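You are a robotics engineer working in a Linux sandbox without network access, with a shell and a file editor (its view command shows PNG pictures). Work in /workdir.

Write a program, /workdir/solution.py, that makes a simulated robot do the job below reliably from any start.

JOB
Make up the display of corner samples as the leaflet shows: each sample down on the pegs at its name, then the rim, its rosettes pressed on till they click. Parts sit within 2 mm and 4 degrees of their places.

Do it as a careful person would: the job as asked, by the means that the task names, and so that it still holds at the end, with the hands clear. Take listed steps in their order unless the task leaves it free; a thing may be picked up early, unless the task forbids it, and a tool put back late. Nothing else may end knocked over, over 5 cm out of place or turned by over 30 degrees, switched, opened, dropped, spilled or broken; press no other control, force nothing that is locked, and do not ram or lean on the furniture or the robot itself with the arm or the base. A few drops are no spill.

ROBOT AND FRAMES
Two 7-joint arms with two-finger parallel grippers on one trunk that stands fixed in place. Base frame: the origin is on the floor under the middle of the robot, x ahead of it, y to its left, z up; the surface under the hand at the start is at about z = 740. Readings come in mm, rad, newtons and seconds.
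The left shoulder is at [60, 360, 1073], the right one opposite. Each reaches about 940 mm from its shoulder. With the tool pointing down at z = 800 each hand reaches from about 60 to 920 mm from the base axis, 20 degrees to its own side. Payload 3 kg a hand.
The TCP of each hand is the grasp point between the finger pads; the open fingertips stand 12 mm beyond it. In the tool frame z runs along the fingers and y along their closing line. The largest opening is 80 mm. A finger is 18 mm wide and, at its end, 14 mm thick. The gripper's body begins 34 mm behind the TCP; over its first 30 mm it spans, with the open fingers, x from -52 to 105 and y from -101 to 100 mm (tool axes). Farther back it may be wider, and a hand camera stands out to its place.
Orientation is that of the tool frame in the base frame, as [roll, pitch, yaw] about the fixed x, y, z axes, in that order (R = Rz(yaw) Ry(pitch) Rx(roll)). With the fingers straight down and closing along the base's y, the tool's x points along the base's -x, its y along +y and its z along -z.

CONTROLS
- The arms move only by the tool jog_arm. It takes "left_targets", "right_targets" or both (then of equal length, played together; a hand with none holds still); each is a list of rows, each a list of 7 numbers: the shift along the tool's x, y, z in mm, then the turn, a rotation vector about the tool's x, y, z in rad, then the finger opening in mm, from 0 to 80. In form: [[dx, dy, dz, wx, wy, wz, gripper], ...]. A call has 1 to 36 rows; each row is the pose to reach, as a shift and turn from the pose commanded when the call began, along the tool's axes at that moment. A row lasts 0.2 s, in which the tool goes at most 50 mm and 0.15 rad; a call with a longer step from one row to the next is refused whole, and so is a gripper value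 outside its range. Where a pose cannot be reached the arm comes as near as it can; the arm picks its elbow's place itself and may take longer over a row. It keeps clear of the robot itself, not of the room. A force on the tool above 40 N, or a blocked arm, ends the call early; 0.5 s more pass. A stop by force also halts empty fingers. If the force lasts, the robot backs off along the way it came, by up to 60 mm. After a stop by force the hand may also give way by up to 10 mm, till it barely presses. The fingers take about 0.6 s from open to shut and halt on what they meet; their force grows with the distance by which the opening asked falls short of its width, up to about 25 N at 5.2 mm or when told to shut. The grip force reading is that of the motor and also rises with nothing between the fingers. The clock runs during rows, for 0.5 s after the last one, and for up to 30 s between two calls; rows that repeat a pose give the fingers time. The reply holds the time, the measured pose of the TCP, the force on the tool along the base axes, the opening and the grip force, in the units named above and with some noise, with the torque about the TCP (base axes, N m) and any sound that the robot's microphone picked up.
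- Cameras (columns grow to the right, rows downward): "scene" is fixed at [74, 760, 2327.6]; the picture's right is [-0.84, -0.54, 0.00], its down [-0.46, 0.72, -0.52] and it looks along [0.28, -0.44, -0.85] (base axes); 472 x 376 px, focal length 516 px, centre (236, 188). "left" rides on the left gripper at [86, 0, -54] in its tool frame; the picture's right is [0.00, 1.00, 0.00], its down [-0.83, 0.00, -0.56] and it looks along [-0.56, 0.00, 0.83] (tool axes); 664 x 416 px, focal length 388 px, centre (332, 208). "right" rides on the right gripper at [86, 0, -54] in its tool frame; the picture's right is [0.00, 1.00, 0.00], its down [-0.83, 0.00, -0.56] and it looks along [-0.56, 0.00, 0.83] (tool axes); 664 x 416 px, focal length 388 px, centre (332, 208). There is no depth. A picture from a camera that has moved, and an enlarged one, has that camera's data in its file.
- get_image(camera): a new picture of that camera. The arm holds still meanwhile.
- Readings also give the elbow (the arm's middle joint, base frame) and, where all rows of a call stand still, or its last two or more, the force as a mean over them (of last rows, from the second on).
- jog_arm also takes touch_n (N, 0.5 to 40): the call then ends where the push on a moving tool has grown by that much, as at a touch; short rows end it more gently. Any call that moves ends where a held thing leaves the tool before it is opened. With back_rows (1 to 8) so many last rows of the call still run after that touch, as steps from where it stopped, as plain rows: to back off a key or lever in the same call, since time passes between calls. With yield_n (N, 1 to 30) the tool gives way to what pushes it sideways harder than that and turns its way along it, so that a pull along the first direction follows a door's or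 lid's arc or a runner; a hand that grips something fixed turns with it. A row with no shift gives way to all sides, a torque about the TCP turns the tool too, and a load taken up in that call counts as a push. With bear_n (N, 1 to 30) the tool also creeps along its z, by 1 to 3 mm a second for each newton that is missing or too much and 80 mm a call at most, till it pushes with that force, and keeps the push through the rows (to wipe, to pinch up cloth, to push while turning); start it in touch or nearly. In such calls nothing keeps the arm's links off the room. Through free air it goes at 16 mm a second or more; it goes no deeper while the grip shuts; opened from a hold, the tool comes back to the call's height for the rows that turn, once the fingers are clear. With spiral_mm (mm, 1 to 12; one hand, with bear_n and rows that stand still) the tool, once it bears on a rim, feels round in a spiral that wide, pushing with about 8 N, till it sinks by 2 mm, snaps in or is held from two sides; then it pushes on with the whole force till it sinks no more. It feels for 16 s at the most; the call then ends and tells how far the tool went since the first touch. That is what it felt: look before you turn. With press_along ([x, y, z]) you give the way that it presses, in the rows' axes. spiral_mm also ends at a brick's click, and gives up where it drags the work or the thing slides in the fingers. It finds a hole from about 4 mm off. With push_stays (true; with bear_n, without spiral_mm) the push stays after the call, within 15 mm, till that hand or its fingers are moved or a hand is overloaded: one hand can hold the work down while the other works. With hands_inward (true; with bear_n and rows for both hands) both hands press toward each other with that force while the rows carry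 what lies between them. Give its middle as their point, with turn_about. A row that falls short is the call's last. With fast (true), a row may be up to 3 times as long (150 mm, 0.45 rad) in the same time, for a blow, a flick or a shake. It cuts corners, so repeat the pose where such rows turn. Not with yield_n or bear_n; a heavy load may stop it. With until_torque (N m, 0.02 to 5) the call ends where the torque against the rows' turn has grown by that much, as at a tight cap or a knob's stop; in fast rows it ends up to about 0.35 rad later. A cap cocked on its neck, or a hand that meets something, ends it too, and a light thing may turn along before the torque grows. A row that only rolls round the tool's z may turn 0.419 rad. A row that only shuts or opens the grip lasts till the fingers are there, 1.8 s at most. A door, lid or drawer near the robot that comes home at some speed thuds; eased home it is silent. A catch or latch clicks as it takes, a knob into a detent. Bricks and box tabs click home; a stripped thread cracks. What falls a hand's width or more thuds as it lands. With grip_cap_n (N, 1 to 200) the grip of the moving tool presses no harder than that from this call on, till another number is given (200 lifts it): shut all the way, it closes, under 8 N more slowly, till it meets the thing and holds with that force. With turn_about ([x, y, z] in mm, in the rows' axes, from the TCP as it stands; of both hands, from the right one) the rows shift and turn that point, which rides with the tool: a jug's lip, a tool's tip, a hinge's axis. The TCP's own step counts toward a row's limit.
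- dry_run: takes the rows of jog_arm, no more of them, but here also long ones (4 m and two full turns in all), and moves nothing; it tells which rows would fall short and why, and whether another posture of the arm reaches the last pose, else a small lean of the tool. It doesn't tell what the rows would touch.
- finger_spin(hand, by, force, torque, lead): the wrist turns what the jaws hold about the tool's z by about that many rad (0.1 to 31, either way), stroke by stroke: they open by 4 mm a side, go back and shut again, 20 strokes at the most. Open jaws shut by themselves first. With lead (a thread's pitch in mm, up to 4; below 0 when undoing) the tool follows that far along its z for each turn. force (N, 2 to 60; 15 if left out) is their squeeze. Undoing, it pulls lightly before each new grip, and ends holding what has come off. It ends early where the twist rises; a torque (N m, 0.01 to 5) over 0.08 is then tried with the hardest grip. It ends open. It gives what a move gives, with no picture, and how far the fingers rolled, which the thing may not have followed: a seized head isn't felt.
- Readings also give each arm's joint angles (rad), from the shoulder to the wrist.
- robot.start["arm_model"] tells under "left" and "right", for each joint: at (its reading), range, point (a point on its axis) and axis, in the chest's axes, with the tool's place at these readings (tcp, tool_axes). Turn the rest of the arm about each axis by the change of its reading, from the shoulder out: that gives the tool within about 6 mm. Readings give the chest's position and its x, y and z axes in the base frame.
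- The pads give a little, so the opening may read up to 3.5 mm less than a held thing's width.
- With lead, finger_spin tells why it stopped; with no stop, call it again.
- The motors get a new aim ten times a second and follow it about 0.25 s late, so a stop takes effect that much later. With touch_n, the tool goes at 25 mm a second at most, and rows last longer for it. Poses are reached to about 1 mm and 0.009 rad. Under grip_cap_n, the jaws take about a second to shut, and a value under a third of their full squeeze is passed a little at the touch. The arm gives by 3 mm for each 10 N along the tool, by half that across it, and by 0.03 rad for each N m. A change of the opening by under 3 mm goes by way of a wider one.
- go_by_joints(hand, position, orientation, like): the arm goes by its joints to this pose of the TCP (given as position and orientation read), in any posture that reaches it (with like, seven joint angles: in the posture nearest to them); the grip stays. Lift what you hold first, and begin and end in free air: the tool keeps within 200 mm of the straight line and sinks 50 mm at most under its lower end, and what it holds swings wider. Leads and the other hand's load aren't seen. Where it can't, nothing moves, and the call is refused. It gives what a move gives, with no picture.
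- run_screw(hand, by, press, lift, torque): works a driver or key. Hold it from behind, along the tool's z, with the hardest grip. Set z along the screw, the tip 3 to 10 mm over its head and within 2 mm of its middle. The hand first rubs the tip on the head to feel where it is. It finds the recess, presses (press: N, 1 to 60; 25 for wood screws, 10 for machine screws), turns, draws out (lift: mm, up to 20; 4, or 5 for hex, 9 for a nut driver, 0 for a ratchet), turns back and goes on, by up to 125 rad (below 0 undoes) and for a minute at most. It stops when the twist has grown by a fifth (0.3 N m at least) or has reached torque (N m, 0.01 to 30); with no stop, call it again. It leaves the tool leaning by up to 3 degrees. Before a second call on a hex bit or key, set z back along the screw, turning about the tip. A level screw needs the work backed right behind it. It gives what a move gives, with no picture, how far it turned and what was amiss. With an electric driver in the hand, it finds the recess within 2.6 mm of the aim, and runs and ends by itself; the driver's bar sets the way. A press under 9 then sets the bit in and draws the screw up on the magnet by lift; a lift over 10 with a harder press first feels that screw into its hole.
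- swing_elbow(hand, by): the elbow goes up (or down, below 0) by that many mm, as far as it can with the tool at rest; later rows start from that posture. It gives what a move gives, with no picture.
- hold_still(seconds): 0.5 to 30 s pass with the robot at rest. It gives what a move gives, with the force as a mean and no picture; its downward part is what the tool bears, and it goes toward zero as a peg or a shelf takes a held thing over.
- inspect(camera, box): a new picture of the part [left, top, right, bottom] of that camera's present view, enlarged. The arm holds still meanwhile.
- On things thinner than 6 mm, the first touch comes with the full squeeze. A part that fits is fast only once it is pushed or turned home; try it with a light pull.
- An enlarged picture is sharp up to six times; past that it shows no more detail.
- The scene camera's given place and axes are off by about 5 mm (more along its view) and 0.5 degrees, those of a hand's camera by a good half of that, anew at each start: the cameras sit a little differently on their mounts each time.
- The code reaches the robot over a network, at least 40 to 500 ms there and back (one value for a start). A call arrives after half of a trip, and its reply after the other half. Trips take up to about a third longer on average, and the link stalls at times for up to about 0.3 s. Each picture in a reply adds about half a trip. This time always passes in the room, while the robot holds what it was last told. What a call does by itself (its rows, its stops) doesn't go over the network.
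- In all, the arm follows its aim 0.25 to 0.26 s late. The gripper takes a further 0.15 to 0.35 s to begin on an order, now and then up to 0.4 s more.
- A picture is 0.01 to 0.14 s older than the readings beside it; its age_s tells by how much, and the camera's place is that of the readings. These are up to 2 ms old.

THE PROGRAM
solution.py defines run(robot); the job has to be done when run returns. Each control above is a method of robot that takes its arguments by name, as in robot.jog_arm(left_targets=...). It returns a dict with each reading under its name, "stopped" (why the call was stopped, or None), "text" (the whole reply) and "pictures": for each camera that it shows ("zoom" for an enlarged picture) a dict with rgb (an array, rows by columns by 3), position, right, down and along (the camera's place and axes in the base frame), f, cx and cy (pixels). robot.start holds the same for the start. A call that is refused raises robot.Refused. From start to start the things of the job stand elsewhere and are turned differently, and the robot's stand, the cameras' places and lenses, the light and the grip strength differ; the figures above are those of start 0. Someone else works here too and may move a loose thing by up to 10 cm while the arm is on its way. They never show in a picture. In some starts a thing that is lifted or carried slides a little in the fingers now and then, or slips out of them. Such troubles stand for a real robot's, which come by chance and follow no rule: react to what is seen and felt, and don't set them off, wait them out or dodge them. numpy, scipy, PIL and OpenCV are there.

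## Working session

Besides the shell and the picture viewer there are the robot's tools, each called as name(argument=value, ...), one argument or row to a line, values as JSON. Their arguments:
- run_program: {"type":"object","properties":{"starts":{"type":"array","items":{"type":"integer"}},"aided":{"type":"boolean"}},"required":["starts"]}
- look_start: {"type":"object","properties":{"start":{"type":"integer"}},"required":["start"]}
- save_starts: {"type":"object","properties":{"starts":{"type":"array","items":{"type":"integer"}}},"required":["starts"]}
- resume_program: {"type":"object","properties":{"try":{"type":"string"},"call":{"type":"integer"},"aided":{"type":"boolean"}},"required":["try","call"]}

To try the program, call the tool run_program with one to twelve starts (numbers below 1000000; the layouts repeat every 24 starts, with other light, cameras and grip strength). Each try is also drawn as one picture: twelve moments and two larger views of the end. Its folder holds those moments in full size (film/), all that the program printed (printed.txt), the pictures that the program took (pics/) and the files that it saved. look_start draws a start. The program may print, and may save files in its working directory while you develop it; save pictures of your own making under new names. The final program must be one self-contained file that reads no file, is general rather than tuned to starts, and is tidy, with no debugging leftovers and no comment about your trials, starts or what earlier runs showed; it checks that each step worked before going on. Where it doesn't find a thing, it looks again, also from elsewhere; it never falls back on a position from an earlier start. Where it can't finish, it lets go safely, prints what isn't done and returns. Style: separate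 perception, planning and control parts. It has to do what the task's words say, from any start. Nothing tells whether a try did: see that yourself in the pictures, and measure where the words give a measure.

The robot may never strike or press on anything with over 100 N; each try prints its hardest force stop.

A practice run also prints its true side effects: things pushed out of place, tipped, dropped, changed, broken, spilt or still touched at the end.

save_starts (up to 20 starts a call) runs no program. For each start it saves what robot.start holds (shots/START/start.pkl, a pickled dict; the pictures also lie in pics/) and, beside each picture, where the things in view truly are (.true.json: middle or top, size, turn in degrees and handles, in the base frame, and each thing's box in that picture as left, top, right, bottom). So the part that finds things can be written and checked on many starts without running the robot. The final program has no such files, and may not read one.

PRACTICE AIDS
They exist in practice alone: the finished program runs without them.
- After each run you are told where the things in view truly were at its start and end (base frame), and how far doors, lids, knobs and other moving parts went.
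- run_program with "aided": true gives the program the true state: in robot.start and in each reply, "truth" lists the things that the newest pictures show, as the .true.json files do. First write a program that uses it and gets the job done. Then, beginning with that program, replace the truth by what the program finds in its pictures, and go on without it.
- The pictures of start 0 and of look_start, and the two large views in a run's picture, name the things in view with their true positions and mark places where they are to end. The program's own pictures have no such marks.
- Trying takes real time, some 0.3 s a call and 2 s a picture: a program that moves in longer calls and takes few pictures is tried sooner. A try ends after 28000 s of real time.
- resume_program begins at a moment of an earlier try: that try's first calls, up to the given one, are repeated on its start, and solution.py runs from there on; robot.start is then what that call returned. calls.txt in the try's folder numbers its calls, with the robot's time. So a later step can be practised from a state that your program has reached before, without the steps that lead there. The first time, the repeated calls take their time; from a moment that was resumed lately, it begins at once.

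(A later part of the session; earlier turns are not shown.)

run_program(
  starts=[125,128,136,137,138,139,140,141,142,143,144,145],
)

```text
start 125: the program ran to its end; ended at 1712 s after 772 calls; force stops 0; side effects: none; picture: runs/052_start125/film.png
truly, at the start (base frame, mm): gold corner sample middle [577.0, 177.0, 761.0], turned 135.0 degrees; black corner sample middle [679.0, -396.0, 760.0], turned 135.0 degrees; red corner sample middle [713.0, 175.0, 761.0], turned 135.0 degrees; white corner sample middle [926.0, -408.0, 750.0], turned -36.0 degrees; green corner sample middle [542.0, -396.0, 760.0], turned 135.0 degrees; brown corner sample middle [668.0, 176.0, 761.0], turned 135.0 degrees; blue corner sample middle [633.0, -396.0, 761.0], turned 135.0 degrees; silver corner sample middle [531.0, 177.0, 761.0], turned 135.0 degrees; orange corner sample middle [588.0, -396.0, 760.0], turned 135.0 degrees; purple corner sample middle [759.0, 175.0, 761.0], turned 135.0 degrees; beige corner sample middle [724.0, -396.0, 760.0], turned 135.0 degrees; pink corner sample middle [622.0, 176.0, 761.0], turned 135.0 degrees; short rim rail middle [670.0, 271.0, 758.0], turned 0.0 degrees; long rim rail middle [680.0, -491.0, 758.0], turned 0.0 degrees; short rim rail middle [689.0, 374.0, 754.0], turned -26.0 degrees; long rim rail middle [606.0, -562.0, 757.0], turned -11.0 degrees
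truly, at the end (base frame, mm): gold corner sample middle [718.0, -30.0, 764.0], turned -136.0 degrees; black corner sample middle [717.0, -75.0, 763.0], turned -136.0 degrees; red corner sample middle [716.0, -121.0, 764.0], turned -136.0 degrees; white corner sample middle [714.0, -166.0, 764.0], turned -136.0 degrees; green corner sample middle [713.0, -212.0, 763.0], turned -137.0 degrees; brown corner sample middle [712.0, -258.0, 764.0], turned -136.0 degrees; blue corner sample middle [587.0, -27.0, 764.0], turned -136.0 degrees; silver corner sample middle [585.0, -73.0, 764.0], turned -136.0 degrees; orange corner sample middle [585.0, -118.0, 763.0], turned -136.0 degrees; purple corner sample middle [583.0, -164.0, 764.0], turned -137.0 degrees; beige corner sample middle [582.0, -208.0, 763.0], turned -136.0 degrees; pink corner sample middle [581.0, -254.0, 764.0], turned -137.0 degrees; short rim rail middle [654.0, 54.0, 761.0], turned -1.0 degrees; long rim rail middle [791.0, -121.0, 761.0], turned 89.0 degrees; short rim rail middle [646.0, -288.0, 761.0], turned 179.0 degrees; long rim rail middle [509.0, -114.0, 761.0], turned 89.0 degrees
Setback: the walnut sample is not where it was.
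Setback: the white sample is not where it was.
Setback: the white sample is not where it was.
Setback: the white sample is not where it was.
The display is made up.

start 128: the program ran to its end; ended at 1424 s after 705 calls; force stops 0; side effects: none; picture: runs/052_start128/film.png
truly, at the start (base frame, mm): gold corner sample middle [570.0, 268.0, 761.0], turned 131.0 degrees; black corner sample middle [679.0, -346.0, 760.0], turned 135.0 degrees; red corner sample middle [706.0, 258.0, 761.0], turned 131.0 degrees; white corner sample middle [770.0, -346.0, 761.0], turned 135.0 degrees; green corner sample middle [543.0, -346.0, 760.0], turned 135.0 degrees; brown corner sample middle [661.0, 261.0, 761.0], turned 131.0 degrees; blue corner sample middle [634.0, -346.0, 761.0], turned 135.0 degrees; silver corner sample middle [525.0, 271.0, 761.0], turned 131.0 degrees; orange corner sample middle [588.0, -346.0, 760.0], turned 135.0 degrees; purple corner sample middle [752.0, 255.0, 761.0], turned 131.0 degrees; beige corner sample middle [725.0, -346.0, 760.0], turned 135.0 degrees; pink corner sample middle [616.0, 265.0, 761.0], turned 131.0 degrees; short rim rail middle [669.0, 356.0, 758.0], turned -4.0 degrees; long rim rail middle [680.0, -441.0, 758.0], turned 0.0 degrees; short rim rail middle [652.0, 454.0, 754.0], turned -22.0 degrees; long rim rail middle [742.0, -538.0, 747.0], turned -178.0 degrees
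truly, at the end (base frame, mm): gold corner sample middle [716.0, 23.0, 764.0], turned -137.0 degrees; black corner sample middle [714.0, -22.0, 763.0], turned -137.0 degrees; red corner sample middle [713.0, -67.0, 764.0], turned -137.0 degrees; white corner sample middle [711.0, -113.0, 764.0], turned -137.0 degrees; green corner sample middle [710.0, -158.0, 763.0], turned -137.0 degrees; brown corner sample middle [709.0, -204.0, 764.0], turned -137.0 degrees; blue corner sample middle [585.0, 28.0, 764.0], turned -137.0 degrees; silver corner sample middle [584.0, -18.0, 764.0], turned -137.0 degrees; orange corner sample middle [582.0, -63.0, 763.0], turned -137.0 degrees; purple corner sample middle [581.0, -109.0, 764.0], turned -138.0 degrees; beige corner sample middle [579.0, -154.0, 763.0], turned -137.0 degrees; pink corner sample middle [578.0, -199.0, 764.0], turned -137.0 degrees; short rim rail middle [654.0, 108.0, 761.0], turned -2.0 degrees; long rim rail middle [507.0, -58.0, 761.0], turned 88.0 degrees; short rim rail middle [642.0, -234.0, 761.0], turned 178.0 degrees; long rim rail middle [789.0, -68.0, 761.0], turned -92.0 degrees
Setback: the blue sample slipped out of the fingers.
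The display is made up.

start 136: the program ran to its end; ended at 1444 s after 748 calls; force stops 1, the hardest at 40 N; side effects: none; picture: runs/052_start136/film.png
truly, at the start (base frame, mm): gold corner sample middle [573.0, 164.0, 761.0], turned 135.0 degrees; black corner sample middle [679.0, -396.0, 760.0], turned 135.0 degrees; red corner sample middle [709.0, 164.0, 761.0], turned 135.0 degrees; white corner sample middle [770.0, -396.0, 761.0], turned 135.0 degrees; green corner sample middle [542.0, -396.0, 760.0], turned 135.0 degrees; brown corner sample middle [664.0, 164.0, 761.0], turned 135.0 degrees; blue corner sample middle [633.0, -396.0, 761.0], turned 135.0 degrees; silver corner sample middle [527.0, 164.0, 761.0], turned 135.0 degrees; orange corner sample middle [588.0, -396.0, 760.0], turned 135.0 degrees; purple corner sample middle [755.0, 164.0, 761.0], turned 135.0 degrees; beige corner sample middle [724.0, -396.0, 760.0], turned 135.0 degrees; pink corner sample middle [618.0, 164.0, 761.0], turned 135.0 degrees; short rim rail middle [665.0, 259.0, 758.0], turned 0.0 degrees; long rim rail middle [680.0, -491.0, 758.0], turned 0.0 degrees; short rim rail middle [637.0, 397.0, 747.0], turned -163.0 degrees; long rim rail middle [704.0, -603.0, 752.0], turned -12.0 degrees
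truly, at the end (base frame, mm): gold corner sample middle [711.0, -18.0, 764.0], turned -136.0 degrees; black corner sample middle [710.0, -63.0, 763.0], turned -136.0 degrees; red corner sample middle [709.0, -109.0, 764.0], turned -136.0 degrees; white corner sample middle [708.0, -154.0, 764.0], turned -136.0 degrees; green corner sample middle [708.0, -199.0, 763.0], turned -136.0 degrees; brown corner sample middle [707.0, -245.0, 764.0], turned -136.0 degrees; blue corner sample middle [580.0, -16.0, 764.0], turned -136.0 degrees; silver corner sample middle [579.0, -61.0, 764.0], turned -136.0 degrees; orange corner sample middle [579.0, -106.0, 763.0], turned -136.0 degrees; purple corner sample middle [577.0, -152.0, 764.0], turned -136.0 degrees; beige corner sample middle [577.0, -197.0, 763.0], turned -136.0 degrees; pink corner sample middle [576.0, -243.0, 764.0], turned -136.0 degrees; short rim rail middle [641.0, -276.0, 761.0], turned 179.0 degrees; long rim rail middle [503.0, -103.0, 761.0], turned 89.0 degrees; short rim rail middle [647.0, 66.0, 761.0], turned 179.0 degrees; long rim rail middle [784.0, -108.0, 761.0], turned 89.0 degrees
Setback: the walnut sample is not where it was.
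Setback: the pink sample sits askew in the fingers.
Setback: a short rail slipped out of the fingers.
The display is made up.

start 137: the program ran to its end; ended at 1545 s after 767 calls; force stops 1, the hardest at 40 N; side effects: none; picture: runs/052_start137/film.png
truly, at the start (base frame, mm): gold corner sample middle [577.0, 320.0, 761.0], turned 133.0 degrees; black corner sample middle [679.0, -246.0, 760.0], turned 135.0 degrees; red corner sample middle [713.0, 314.0, 761.0], turned 133.0 degrees; white corner sample middle [770.0, -246.0, 761.0], turned 135.0 degrees; green corner sample middle [542.0, -246.0, 760.0], turned 135.0 degrees; brown corner sample middle [668.0, 316.0, 761.0], turned 133.0 degrees; blue corner sample middle [633.0, -246.0, 761.0], turned 135.0 degrees; silver corner sample middle [532.0, 321.0, 761.0], turned 133.0 degrees; orange corner sample middle [588.0, -246.0, 760.0], turned 135.0 degrees; purple corner sample middle [759.0, 312.0, 761.0], turned 133.0 degrees; beige corner sample middle [724.0, -246.0, 760.0], turned 135.0 degrees; pink corner sample middle [622.0, 318.0, 761.0], turned 133.0 degrees; short rim rail middle [673.0, 411.0, 758.0], turned -2.0 degrees; long rim rail middle [680.0, -341.0, 758.0], turned 0.0 degrees; short rim rail middle [639.0, 502.0, 755.0], turned -163.0 degrees; long rim rail middle [621.0, -464.0, 747.0], turned 160.0 degrees
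truly, at the end (base frame, mm): gold corner sample middle [716.0, 123.0, 764.0], turned -136.0 degrees; black corner sample middle [716.0, 77.0, 763.0], turned -135.0 degrees; red corner sample middle [715.0, 32.0, 764.0], turned -135.0 degrees; white corner sample middle [715.0, -14.0, 764.0], turned -136.0 degrees; green corner sample middle [715.0, -59.0, 763.0], turned -135.0 degrees; brown corner sample middle [714.0, -105.0, 764.0], turned -135.0 degrees; blue corner sample middle [585.0, 124.0, 764.0], turned -136.0 degrees; silver corner sample middle [585.0, 78.0, 764.0], turned -135.0 degrees; orange corner sample middle [584.0, 33.0, 763.0], turned -136.0 degrees; purple corner sample middle [584.0, -13.0, 764.0], turned -136.0 degrees; beige corner sample middle [584.0, -58.0, 763.0], turned -136.0 degrees; pink corner sample middle [583.0, -104.0, 764.0], turned -135.0 degrees; short rim rail middle [648.0, -137.0, 761.0], turned 0.0 degrees; long rim rail middle [509.0, 36.0, 761.0], turned 89.0 degrees; short rim rail middle [651.0, 206.0, 761.0], turned 179.0 degrees; long rim rail middle [791.0, 33.0, 761.0], turned -90.0 degrees
Setback: the green sample slipped out of the fingers.
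Setback: the plum sample slipped out of the fingers.
Setback: a short rail slipped out of the fingers.
Setback: a short rail does not sit in its place.
The display is made up.

start 138: the program ran to its end; ended at 1446 s after 737 calls; force stops 0; side effects: none; picture: runs/052_start138/film.png
truly, at the start (base frame, mm): gold corner sample middle [577.0, 170.0, 761.0], turned 140.0 degrees; black corner sample middle [679.0, -396.0, 760.0], turned 135.0 degrees; red corner sample middle [713.0, 182.0, 761.0], turned 140.0 degrees; white corner sample middle [770.0, -396.0, 761.0], turned 135.0 degrees; green corner sample middle [542.0, -396.0, 760.0], turned 135.0 degrees; brown corner sample middle [668.0, 178.0, 761.0], turned 140.0 degrees; blue corner sample middle [633.0, -396.0, 761.0], turned 135.0 degrees; silver corner sample middle [532.0, 166.0, 761.0], turned 140.0 degrees; orange corner sample middle [588.0, -396.0, 760.0], turned 135.0 degrees; purple corner sample middle [758.0, 187.0, 761.0], turned 140.0 degrees; beige corner sample middle [724.0, -396.0, 760.0], turned 135.0 degrees; pink corner sample middle [622.0, 174.0, 761.0], turned 140.0 degrees; short rim rail middle [660.0, 273.0, 758.0], turned 5.0 degrees; long rim rail middle [680.0, -491.0, 758.0], turned 0.0 degrees; short rim rail middle [565.0, 364.0, 747.0], turned 19.0 degrees; long rim rail middle [810.0, -550.0, 758.0], turned -2.0 degrees
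truly, at the end (base frame, mm): gold corner sample middle [718.0, -26.0, 764.0], turned -135.0 degrees; black corner sample middle [718.0, -71.0, 763.0], turned -135.0 degrees; red corner sample middle [717.0, -117.0, 764.0], turned -135.0 degrees; white corner sample middle [718.0, -162.0, 764.0], turned -135.0 degrees; green corner sample middle [718.0, -208.0, 763.0], turned -135.0 degrees; brown corner sample middle [718.0, -254.0, 764.0], turned -135.0 degrees; blue corner sample middle [587.0, -26.0, 764.0], turned -136.0 degrees; silver corner sample middle [587.0, -72.0, 764.0], turned -135.0 degrees; orange corner sample middle [587.0, -117.0, 763.0], turned -135.0 degrees; purple corner sample middle [587.0, -162.0, 764.0], turned -135.0 degrees; beige corner sample middle [587.0, -208.0, 763.0], turned -135.0 degrees; pink corner sample middle [586.0, -254.0, 764.0], turned -135.0 degrees; short rim rail middle [653.0, 56.0, 761.0], turned 0.0 degrees; long rim rail middle [512.0, -115.0, 761.0], turned 90.0 degrees; short rim rail middle [652.0, -286.0, 761.0], turned 180.0 degrees; long rim rail middle [793.0, -115.0, 761.0], turned 90.0 degrees
Setback: the silver sample slipped out of the fingers.
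Setback: the pine sample is not where it was.
Setback: the white sample slipped out of the fingers.
Setback: a rosette is not where it was.
The display is made up.

start 139: the program ran to its end; ended at 1119 s after 647 calls; force stops 0; side effects: none; picture: runs/052_start139/film.png
truly, at the start (base frame, mm): gold corner sample middle [573.0, 314.0, 761.0], turned 135.0 degrees; black corner sample middle [691.0, -263.0, 760.0], turned 135.0 degrees; red corner sample middle [709.0, 314.0, 761.0], turned 135.0 degrees; white corner sample middle [782.0, -262.0, 761.0], turned 135.0 degrees; green corner sample middle [453.0, -248.0, 751.0], turned 127.0 degrees; brown corner sample middle [664.0, 314.0, 761.0], turned 135.0 degrees; blue corner sample middle [645.0, -263.0, 761.0], turned 135.0 degrees; silver corner sample middle [527.0, 314.0, 761.0], turned 135.0 degrees; orange corner sample middle [600.0, -263.0, 760.0], turned 135.0 degrees; purple corner sample middle [755.0, 314.0, 761.0], turned 135.0 degrees; beige corner sample middle [736.0, -262.0, 760.0], turned 135.0 degrees; pink corner sample middle [618.0, 314.0, 761.0], turned 135.0 degrees; short rim rail middle [665.0, 409.0, 758.0], turned 0.0 degrees; long rim rail middle [692.0, -358.0, 758.0], turned 0.0 degrees; short rim rail middle [616.0, 533.0, 747.0], turned -170.0 degrees; long rim rail middle [761.0, -461.0, 754.0], turned -21.0 degrees
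truly, at the end (base frame, mm): gold corner sample middle [719.0, 123.0, 764.0], turned -135.0 degrees; black corner sample middle [719.0, 77.0, 763.0], turned -135.0 degrees; red corner sample middle [720.0, 31.0, 764.0], turned -135.0 degrees; white corner sample middle [719.0, -14.0, 764.0], turned -135.0 degrees; green corner sample middle [720.0, -59.0, 763.0], turned -135.0 degrees; brown corner sample middle [719.0, -105.0, 764.0], turned -135.0 degrees; blue corner sample middle [588.0, 123.0, 764.0], turned -135.0 degrees; silver corner sample middle [589.0, 77.0, 764.0], turned -135.0 degrees; orange corner sample middle [589.0, 32.0, 763.0], turned -135.0 degrees; purple corner sample middle [589.0, -14.0, 764.0], turned -135.0 degrees; beige corner sample middle [589.0, -59.0, 763.0], turned -135.0 degrees; pink corner sample middle [589.0, -105.0, 764.0], turned -135.0 degrees; short rim rail middle [654.0, 205.0, 761.0], turned 0.0 degrees; long rim rail middle [513.0, 34.0, 761.0], turned 90.0 degrees; short rim rail middle [654.0, -137.0, 761.0], turned -180.0 degrees; long rim rail middle [795.0, 33.0, 761.0], turned 90.0 degrees
The display is made up.

start 140: the program ran to its end; ended at 1167 s after 664 calls; force stops 0; side effects: none; picture: runs/052_start140/film.png
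truly, at the start (base frame, mm): gold corner sample middle [573.0, 264.0, 761.0], turned 135.0 degrees; black corner sample middle [684.0, -306.0, 760.0], turned 133.0 degrees; red corner sample middle [709.0, 264.0, 761.0], turned 135.0 degrees; white corner sample middle [775.0, -309.0, 761.0], turned 133.0 degrees; green corner sample middle [547.0, -302.0, 760.0], turned 133.0 degrees; brown corner sample middle [664.0, 264.0, 761.0], turned 135.0 degrees; blue corner sample middle [638.0, -305.0, 761.0], turned 133.0 degrees; silver corner sample middle [527.0, 264.0, 761.0], turned 135.0 degrees; orange corner sample middle [593.0, -303.0, 760.0], turned 133.0 degrees; purple corner sample middle [755.0, 264.0, 761.0], turned 135.0 degrees; beige corner sample middle [729.0, -307.0, 760.0], turned 133.0 degrees; pink corner sample middle [618.0, 264.0, 761.0], turned 135.0 degrees; short rim rail middle [665.0, 359.0, 758.0], turned 0.0 degrees; long rim rail middle [682.0, -401.0, 758.0], turned -2.0 degrees; short rim rail middle [661.0, 460.0, 752.0], turned 171.0 degrees; long rim rail middle [681.0, -449.0, 758.0], turned -2.0 degrees
truly, at the end (base frame, mm): gold corner sample middle [719.0, 69.0, 764.0], turned -136.0 degrees; black corner sample middle [717.0, 23.0, 763.0], turned -136.0 degrees; red corner sample middle [716.0, -22.0, 764.0], turned -136.0 degrees; white corner sample middle [715.0, -68.0, 764.0], turned -136.0 degrees; green corner sample middle [713.0, -113.0, 763.0], turned -136.0 degrees; brown corner sample middle [712.0, -159.0, 764.0], turned -136.0 degrees; blue corner sample middle [587.0, 72.0, 764.0], turned -137.0 degrees; silver corner sample middle [587.0, 27.0, 764.0], turned -136.0 degrees; orange corner sample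 middle [586.0, -19.0, 763.0], turned -136.0 degrees; purple corner sample middle [584.0, -65.0, 764.0], turned -136.0 degrees; beige corner sample middle [583.0, -110.0, 763.0], turned -136.0 degrees; pink corner sample middle [582.0, -155.0, 764.0], turned -136.0 degrees; short rim rail middle [655.0, 153.0, 761.0], turned -1.0 degrees; long rim rail middle [792.0, -22.0, 761.0], turned 89.0 degrees; short rim rail middle [647.0, -189.0, 761.0], turned -1.0 degrees; long rim rail middle [510.0, -15.0, 761.0], turned 89.0 degrees
The display is made up.

start 141: the program ran to its end; ended at 1281 s after 752 calls; force stops 0; side effects: none; picture: runs/052_start141/film.png
truly, at the start (base frame, mm): gold corner sample middle [617.0, 266.0, 761.0], turned 136.0 degrees; black corner sample middle [729.0, -296.0, 760.0], turned 135.0 degrees; red corner sample middle [753.0, 268.0, 761.0], turned 136.0 degrees; white corner sample middle [820.0, -296.0, 761.0], turned 135.0 degrees; green corner sample middle [593.0, -296.0, 760.0], turned 135.0 degrees; brown corner sample middle [708.0, 267.0, 761.0], turned 136.0 degrees; blue corner sample middle [684.0, -296.0, 761.0], turned 135.0 degrees; silver corner sample middle [571.0, 265.0, 761.0], turned 136.0 degrees; orange corner sample middle [638.0, -296.0, 760.0], turned 135.0 degrees; purple corner sample middle [799.0, 268.0, 761.0], turned 136.0 degrees; beige corner sample middle [775.0, -296.0, 760.0], turned 135.0 degrees; pink corner sample middle [662.0, 266.0, 761.0], turned 136.0 degrees; short rim rail middle [707.0, 362.0, 758.0], turned 1.0 degrees; long rim rail middle [730.0, -391.0, 758.0], turned 0.0 degrees; short rim rail middle [657.0, 439.0, 755.0], turned -7.0 degrees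; long rim rail middle [696.0, -507.0, 753.0], turned 161.0 degrees
truly, at the end (base frame, mm): gold corner sample middle [766.0, 74.0, 764.0], turned -134.0 degrees; black corner sample middle [766.0, 29.0, 763.0], turned -134.0 degrees; red corner sample middle [767.0, -17.0, 764.0], turned -134.0 degrees; white corner sample middle [767.0, -62.0, 764.0], turned -134.0 degrees; green corner sample middle [768.0, -107.0, 763.0], turned -134.0 degrees; brown corner sample middle [768.0, -153.0, 764.0], turned -135.0 degrees; blue corner sample middle [635.0, 73.0, 764.0], turned -134.0 degrees; silver corner sample middle [636.0, 27.0, 764.0], turned -134.0 degrees; orange corner sample middle [636.0, -18.0, 763.0], turned -134.0 degrees; purple corner sample middle [637.0, -63.0, 764.0], turned -134.0 degrees; beige corner sample middle [637.0, -109.0, 763.0], turned -134.0 degrees; pink corner sample middle [637.0, -154.0, 764.0], turned -134.0 degrees; short rim rail middle [703.0, -186.0, 761.0], turned 1.0 degrees; long rim rail middle [560.0, -16.0, 761.0], turned 91.0 degrees; short rim rail middle [700.0, 156.0, 761.0], turned 1.0 degrees; long rim rail middle [842.0, -14.0, 761.0], turned -89.0 degrees
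Setback: a long rail does not go onto its place.
The display is made up.

start 142: the program ran to its end; ended at 1320 s after 677 calls; force stops 1, the hardest at 40 N; side effects: none; picture: runs/052_start142/film.png
truly, at the start (base frame, mm): gold corner sample middle [572.0, 316.0, 761.0], turned 139.0 degrees; black corner sample middle [677.0, -263.0, 760.0], turned 134.0 degrees; red corner sample middle [708.0, 325.0, 761.0], turned 139.0 degrees; white corner sample middle [768.0, -266.0, 761.0], turned 134.0 degrees; green corner sample middle [540.0, -260.0, 760.0], turned 134.0 degrees; brown corner sample middle [662.0, 322.0, 761.0], turned 139.0 degrees; blue corner sample middle [631.0, -262.0, 761.0], turned 134.0 degrees; silver corner sample middle [526.0, 313.0, 761.0], turned 139.0 degrees; orange corner sample middle [586.0, -261.0, 760.0], turned 134.0 degrees; purple corner sample middle [753.0, 328.0, 761.0], turned 139.0 degrees; beige corner sample middle [722.0, -264.0, 760.0], turned 134.0 degrees; pink corner sample middle [617.0, 319.0, 761.0], turned 139.0 degrees; short rim rail middle [657.0, 417.0, 758.0], turned 4.0 degrees; long rim rail middle [527.0, -366.0, 758.0], turned 177.0 degrees; short rim rail middle [653.0, 525.0, 747.0], turned 1.0 degrees; long rim rail middle [569.0, -446.0, 747.0], turned 0.0 degrees
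truly, at the end (base frame, mm): gold corner sample middle [719.0, 122.0, 764.0], turned -135.0 degrees; black corner sample middle [719.0, 76.0, 763.0], turned -135.0 degrees; red corner sample middle [719.0, 31.0, 764.0], turned -135.0 degrees; white corner sample middle [720.0, -14.0, 764.0], turned -135.0 degrees; green corner sample middle [719.0, -60.0, 763.0], turned -135.0 degrees; brown corner sample middle [719.0, -106.0, 764.0], turned -135.0 degrees; blue corner sample middle [588.0, 122.0, 764.0], turned -135.0 degrees; silver corner sample middle [588.0, 77.0, 764.0], turned -135.0 degrees; orange corner sample middle [589.0, 31.0, 763.0], turned -135.0 degrees; purple corner sample middle [588.0, -14.0, 764.0], turned -135.0 degrees; beige corner sample middle [588.0, -60.0, 763.0], turned -135.0 degrees; pink corner sample middle [588.0, -106.0, 764.0], turned -135.0 degrees; short rim rail middle [653.0, -138.0, 761.0], turned 0.0 degrees; long rim rail middle [513.0, 33.0, 761.0], turned 90.0 degrees; short rim rail middle [654.0, 204.0, 761.0], turned 0.0 degrees; long rim rail middle [795.0, 34.0, 761.0], turned 90.0 degrees
Setback: the hand met something beside the green sample.
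The display is made up.

start 143: the program ran to its end; ended at 1223 s after 635 calls; force stops 0; side effects: none; picture: runs/052_start143/film.png
truly, at the start (base frame, mm): gold corner sample middle [573.0, 323.0, 761.0], turned 132.0 degrees; black corner sample middle [679.0, -246.0, 760.0], turned 135.0 degrees; red corner sample middle [709.0, 314.0, 761.0], turned 132.0 degrees; white corner sample middle [770.0, -246.0, 761.0], turned 135.0 degrees; green corner sample middle [542.0, -246.0, 760.0], turned 135.0 degrees; brown corner sample middle [664.0, 317.0, 761.0], turned 132.0 degrees; blue corner sample middle [633.0, -246.0, 761.0], turned 135.0 degrees; silver corner sample middle [527.0, 325.0, 761.0], turned 132.0 degrees; orange corner sample middle [588.0, -246.0, 760.0], turned 135.0 degrees; purple corner sample middle [754.0, 312.0, 761.0], turned 132.0 degrees; beige corner sample middle [724.0, -246.0, 760.0], turned 135.0 degrees; pink corner sample middle [618.0, 320.0, 761.0], turned 132.0 degrees; short rim rail middle [670.0, 412.0, 758.0], turned -3.0 degrees; long rim rail middle [614.0, -457.0, 747.0], turned -175.0 degrees; short rim rail middle [635.0, 550.0, 747.0], turned 20.0 degrees; long rim rail middle [695.0, -389.0, 758.0], turned 4.0 degrees
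truly, at the end (base frame, mm): gold corner sample middle [716.0, 121.0, 764.0], turned -136.0 degrees; black corner sample middle [715.0, 75.0, 763.0], turned -136.0 degrees; red corner sample middle [715.0, 30.0, 764.0], turned -136.0 degrees; white corner sample middle [714.0, -16.0, 764.0], turned -136.0 degrees; green corner sample middle [713.0, -61.0, 763.0], turned -136.0 degrees; brown corner sample middle [712.0, -107.0, 764.0], turned -136.0 degrees; silver corner sample middle [584.0, 78.0, 764.0], turned -136.0 degrees; orange corner sample middle [584.0, 32.0, 763.0], turned -136.0 degrees; purple corner sample middle [583.0, -13.0, 764.0], turned -136.0 degrees; beige corner sample middle [582.0, -59.0, 763.0], turned -136.0 degrees; pink corner sample middle [581.0, -104.0, 764.0], turned -136.0 degrees; short rim rail middle [646.0, -138.0, 761.0], turned -1.0 degrees; long rim rail middle [508.0, 36.0, 761.0], turned -91.0 degrees; short rim rail middle [652.0, 204.0, 761.0], turned -1.0 degrees; long rim rail middle [790.0, 30.0, 761.0], turned 89.0 degrees; brass rosette middle [793.0, 201.0, 775.0], turned 85.0 degrees
Setback: the walnut sample is not where it was.
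The display is made up.

start 144: the program ran to its end; ended at 1389 s after 672 calls; force stops 0; side effects: none; picture: runs/052_start144/film.png
truly, at the start (base frame, mm): gold corner sample middle [566.0, 212.0, 761.0], turned 137.0 degrees; black corner sample middle [679.0, -346.0, 760.0], turned 135.0 degrees; red corner sample middle [702.0, 216.0, 761.0], turned 137.0 degrees; white corner sample middle [770.0, -346.0, 761.0], turned 135.0 degrees; green corner sample middle [543.0, -346.0, 760.0], turned 135.0 degrees; brown corner sample middle [656.0, 215.0, 761.0], turned 137.0 degrees; blue corner sample middle [634.0, -346.0, 761.0], turned 135.0 degrees; silver corner sample middle [520.0, 210.0, 761.0], turned 137.0 degrees; orange corner sample middle [588.0, -346.0, 760.0], turned 135.0 degrees; purple corner sample middle [747.0, 218.0, 761.0], turned 137.0 degrees; beige corner sample middle [725.0, -346.0, 760.0], turned 135.0 degrees; pink corner sample middle [611.0, 213.0, 761.0], turned 137.0 degrees; short rim rail middle [654.0, 310.0, 758.0], turned 2.0 degrees; long rim rail middle [680.0, -441.0, 758.0], turned 0.0 degrees; short rim rail middle [653.0, 358.0, 758.0], turned 2.0 degrees; long rim rail middle [680.0, -489.0, 758.0], turned 0.0 degrees
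truly, at the end (base frame, mm): gold corner sample middle [721.0, 23.0, 764.0], turned -135.0 degrees; black corner sample middle [720.0, -22.0, 763.0], turned -135.0 degrees; red corner sample middle [720.0, -67.0, 764.0], turned -135.0 degrees; white corner sample middle [720.0, -113.0, 764.0], turned -135.0 degrees; green corner sample middle [720.0, -159.0, 763.0], turned -135.0 degrees; brown corner sample middle [720.0, -204.0, 764.0], turned -135.0 degrees; blue corner sample middle [589.0, 23.0, 764.0], turned -135.0 degrees; silver corner sample middle [589.0, -22.0, 764.0], turned -135.0 degrees; orange corner sample middle [590.0, -68.0, 763.0], turned -135.0 degrees; purple corner sample middle [589.0, -114.0, 764.0], turned -135.0 degrees; beige corner sample middle [589.0, -159.0, 763.0], turned -135.0 degrees; pink corner sample middle [590.0, -204.0, 764.0], turned -135.0 degrees; short rim rail middle [655.0, -237.0, 761.0], turned -180.0 degrees; long rim rail middle [513.0, -66.0, 761.0], turned 90.0 degrees; short rim rail middle [654.0, 106.0, 761.0], turned 0.0 degrees; long rim rail middle [796.0, -65.0, 761.0], turned 90.0 degrees
Setback: a short rail is not where it was.
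The display is made up.

start 145: the program ran to its end; ended at 1355 s after 737 calls; force stops 0; side effects: none; picture: runs/052_start145/film.png
truly, at the start (base frame, mm): gold corner sample middle [569.0, 235.0, 761.0], turned 135.0 degrees; black corner sample middle [679.0, -346.0, 760.0], turned 135.0 degrees; red corner sample middle [706.0, 234.0, 761.0], turned 135.0 degrees; white corner sample middle [770.0, -346.0, 761.0], turned 135.0 degrees; green corner sample middle [542.0, -346.0, 760.0], turned 135.0 degrees; brown corner sample middle [660.0, 234.0, 761.0], turned 135.0 degrees; blue corner sample middle [633.0, -346.0, 761.0], turned 135.0 degrees; silver corner sample middle [524.0, 235.0, 761.0], turned 135.0 degrees; orange corner sample middle [588.0, -346.0, 760.0], turned 135.0 degrees; purple corner sample middle [751.0, 234.0, 761.0], turned 135.0 degrees; beige corner sample middle [724.0, -346.0, 760.0], turned 135.0 degrees; pink corner sample middle [615.0, 235.0, 761.0], turned 135.0 degrees; short rim rail middle [662.0, 329.0, 758.0], turned 0.0 degrees; long rim rail middle [680.0, -441.0, 758.0], turned 0.0 degrees; short rim rail middle [609.0, 427.0, 755.0], turned -156.0 degrees; long rim rail middle [680.0, -489.0, 758.0], turned 0.0 degrees
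truly, at the end (base frame, mm): gold corner sample middle [719.0, 24.0, 764.0], turned -135.0 degrees; black corner sample middle [719.0, -21.0, 763.0], turned -135.0 degrees; red corner sample middle [719.0, -67.0, 764.0], turned -135.0 degrees; white corner sample middle [719.0, -113.0, 764.0], turned -136.0 degrees; green corner sample middle [719.0, -159.0, 763.0], turned -135.0 degrees; brown corner sample middle [719.0, -204.0, 764.0], turned -136.0 degrees; blue corner sample middle [588.0, 24.0, 764.0], turned -135.0 degrees; silver corner sample middle [588.0, -21.0, 764.0], turned -135.0 degrees; orange corner sample middle [588.0, -67.0, 763.0], turned -135.0 degrees; purple corner sample middle [588.0, -112.0, 764.0], turned -135.0 degrees; beige corner sample middle [588.0, -158.0, 763.0], turned -135.0 degrees; pink corner sample middle [588.0, -204.0, 764.0], turned -135.0 degrees; short rim rail middle [653.0, 106.0, 761.0], turned 0.0 degrees; long rim rail middle [794.0, -65.0, 761.0], turned 90.0 degrees; short rim rail middle [653.0, -236.0, 761.0], turned 0.0 degrees; long rim rail middle [512.0, -65.0, 761.0], turned 90.0 degrees
Setback: the black sample is not where it was.
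The display is made up.
```

View /workdir/view/m.png

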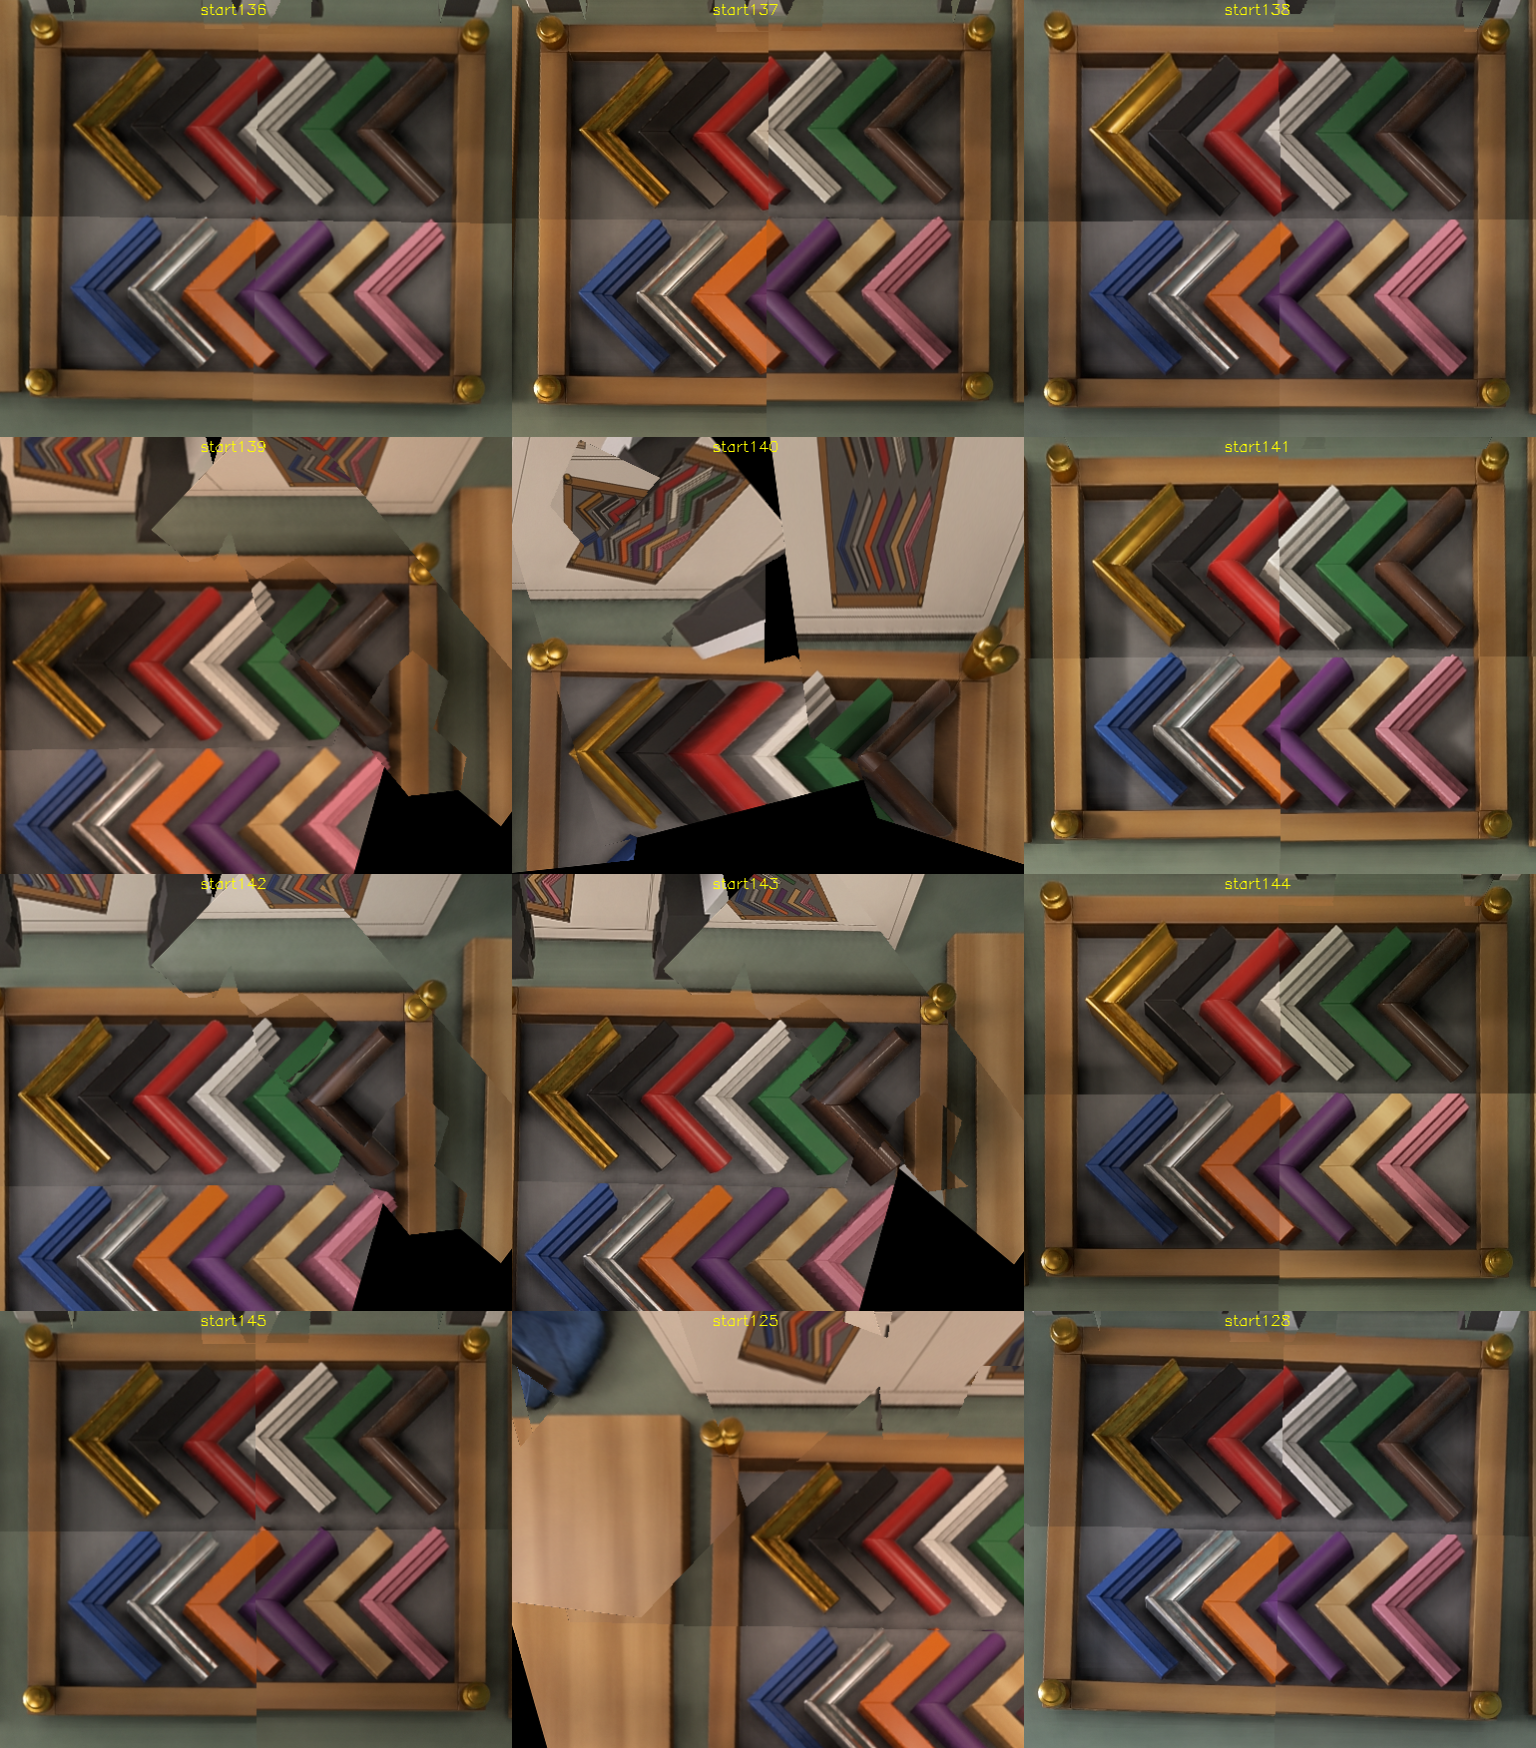

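```bash
cd /workdir; sed -i 's/P=pics(r)\[-4:\]; V=\[load(f,Camera(MOUNT.copy()),40) for n,s,f in P\]/P=pics(r)[-14:]; V=[load(f,Camera(MOUNT.copy()),40) for n,s,f in P]; V=[v for v in V if v.f<500 and np.linalg.norm(v.eye-v.on_level(v.centre,754.))>260][-4:]/' dev/t_end.py; dev/py t_end.py $(for s in 139 140 142 143 125; do echo 052_start$s; done)
```

```text
(no output)
```

View /workdir/view/m.png

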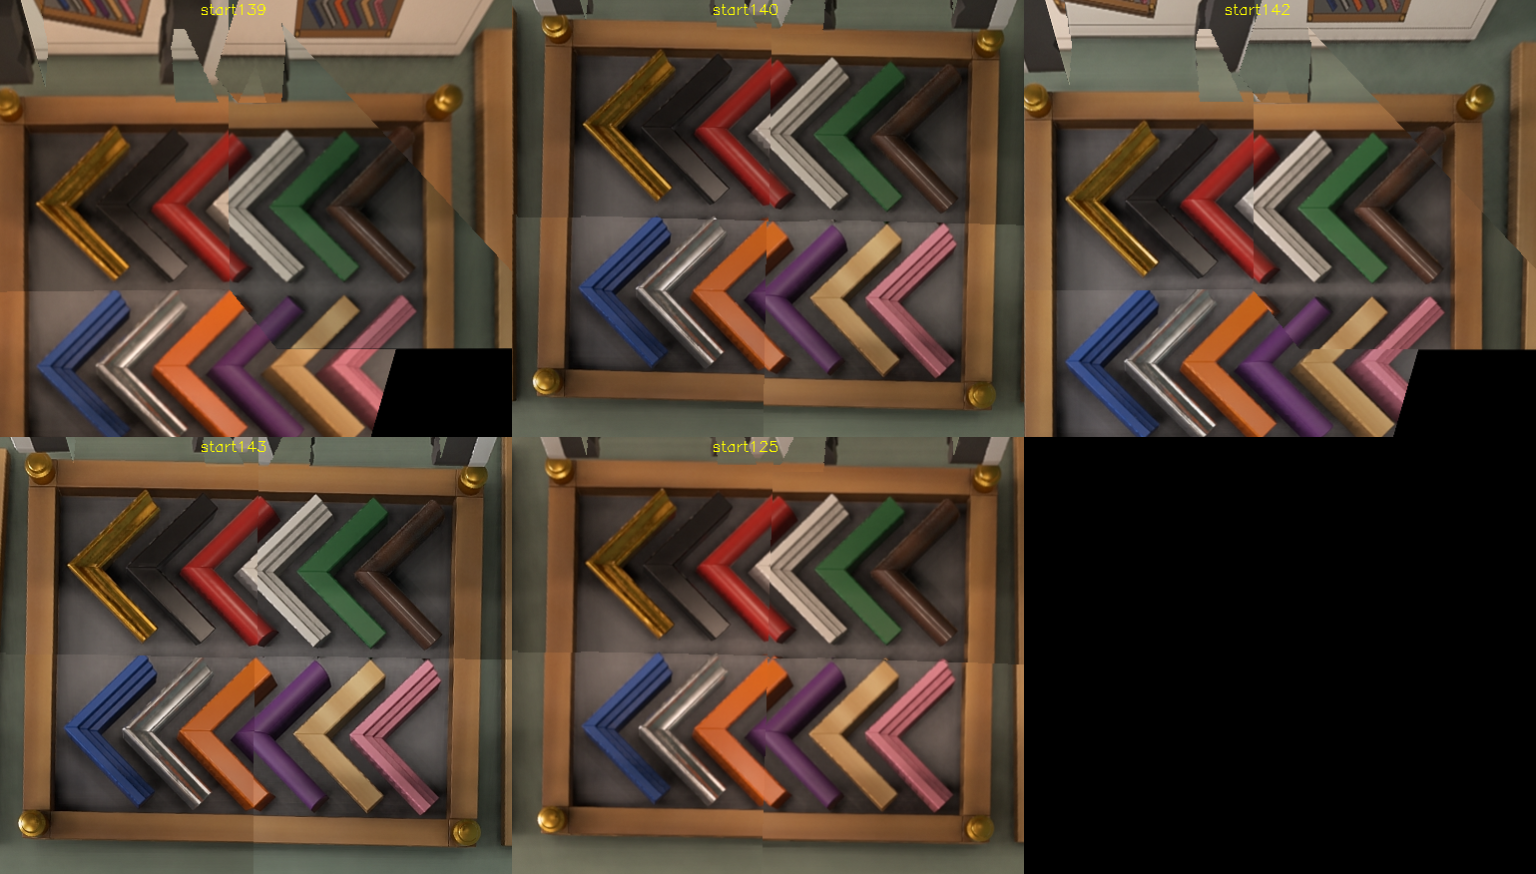

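```bash
cd /workdir; cmp solution.py /tmp/final_v4.py && echo same; wc -l solution.py; ls runs | tail -14; ls runs/052_start139 runs/052_start139/film runs/052_start142/film; ls runs/052_start139/pics | tail -8; ls runs/052_start142/pics | tail -8; for s in 136 137 142; do echo == $s; cat runs/052_start$s/printed.txt | tail -20; grep -n -i "stop" runs/052_start$s/calls.txt | head; done
```

```text
same
2815 solution.py
052_start125
052_start128
052_start136
052_start137
052_start138
052_start139
052_start140
052_start141
052_start142
052_start143
052_start144
052_start145
fake_117
fake_119
runs/052_start139:
calls.txt
film
film.png
pics
printed.txt
solution.py

runs/052_start139/film:
00_0s.png
01_35s.png
02_71s.png
03_143s.png
04_199s.png
05_280s.png
06_350s.png
07_489s.png
08_687s.png
09_850s.png
10_996s.png
11_1119s.png

runs/052_start142/film:
00_0s.png
01_37s.png
02_72s.png
03_159s.png
04_229s.png
05_325s.png
06_453s.png
07_624s.png
08_816s.png
09_1006s.png
10_1176s.png
11_1320s.png
694_left.json
694_left.png
696_left.json
696_left.png
699_left.json
699_left.png
701_left.json
701_left.png
727_left.json
727_left.png
729_left.json
729_left.png
732_left.json
732_left.png
734_left.json
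734_left.png
== 136
Setback: the walnut sample is not where it was.
Setback: the pink sample sits askew in the fingers.
Setback: a short rail slipped out of the fingers.
The display is made up.
== 137
Setback: the green sample slipped out of the fingers.
Setback: the plum sample slipped out of the fingers.
Setback: a short rail slipped out of the fingers.
Setback: a short rail does not sit in its place.
The display is made up.
== 142
Setback: the hand met something beside the green sample.
The display is made up.
```

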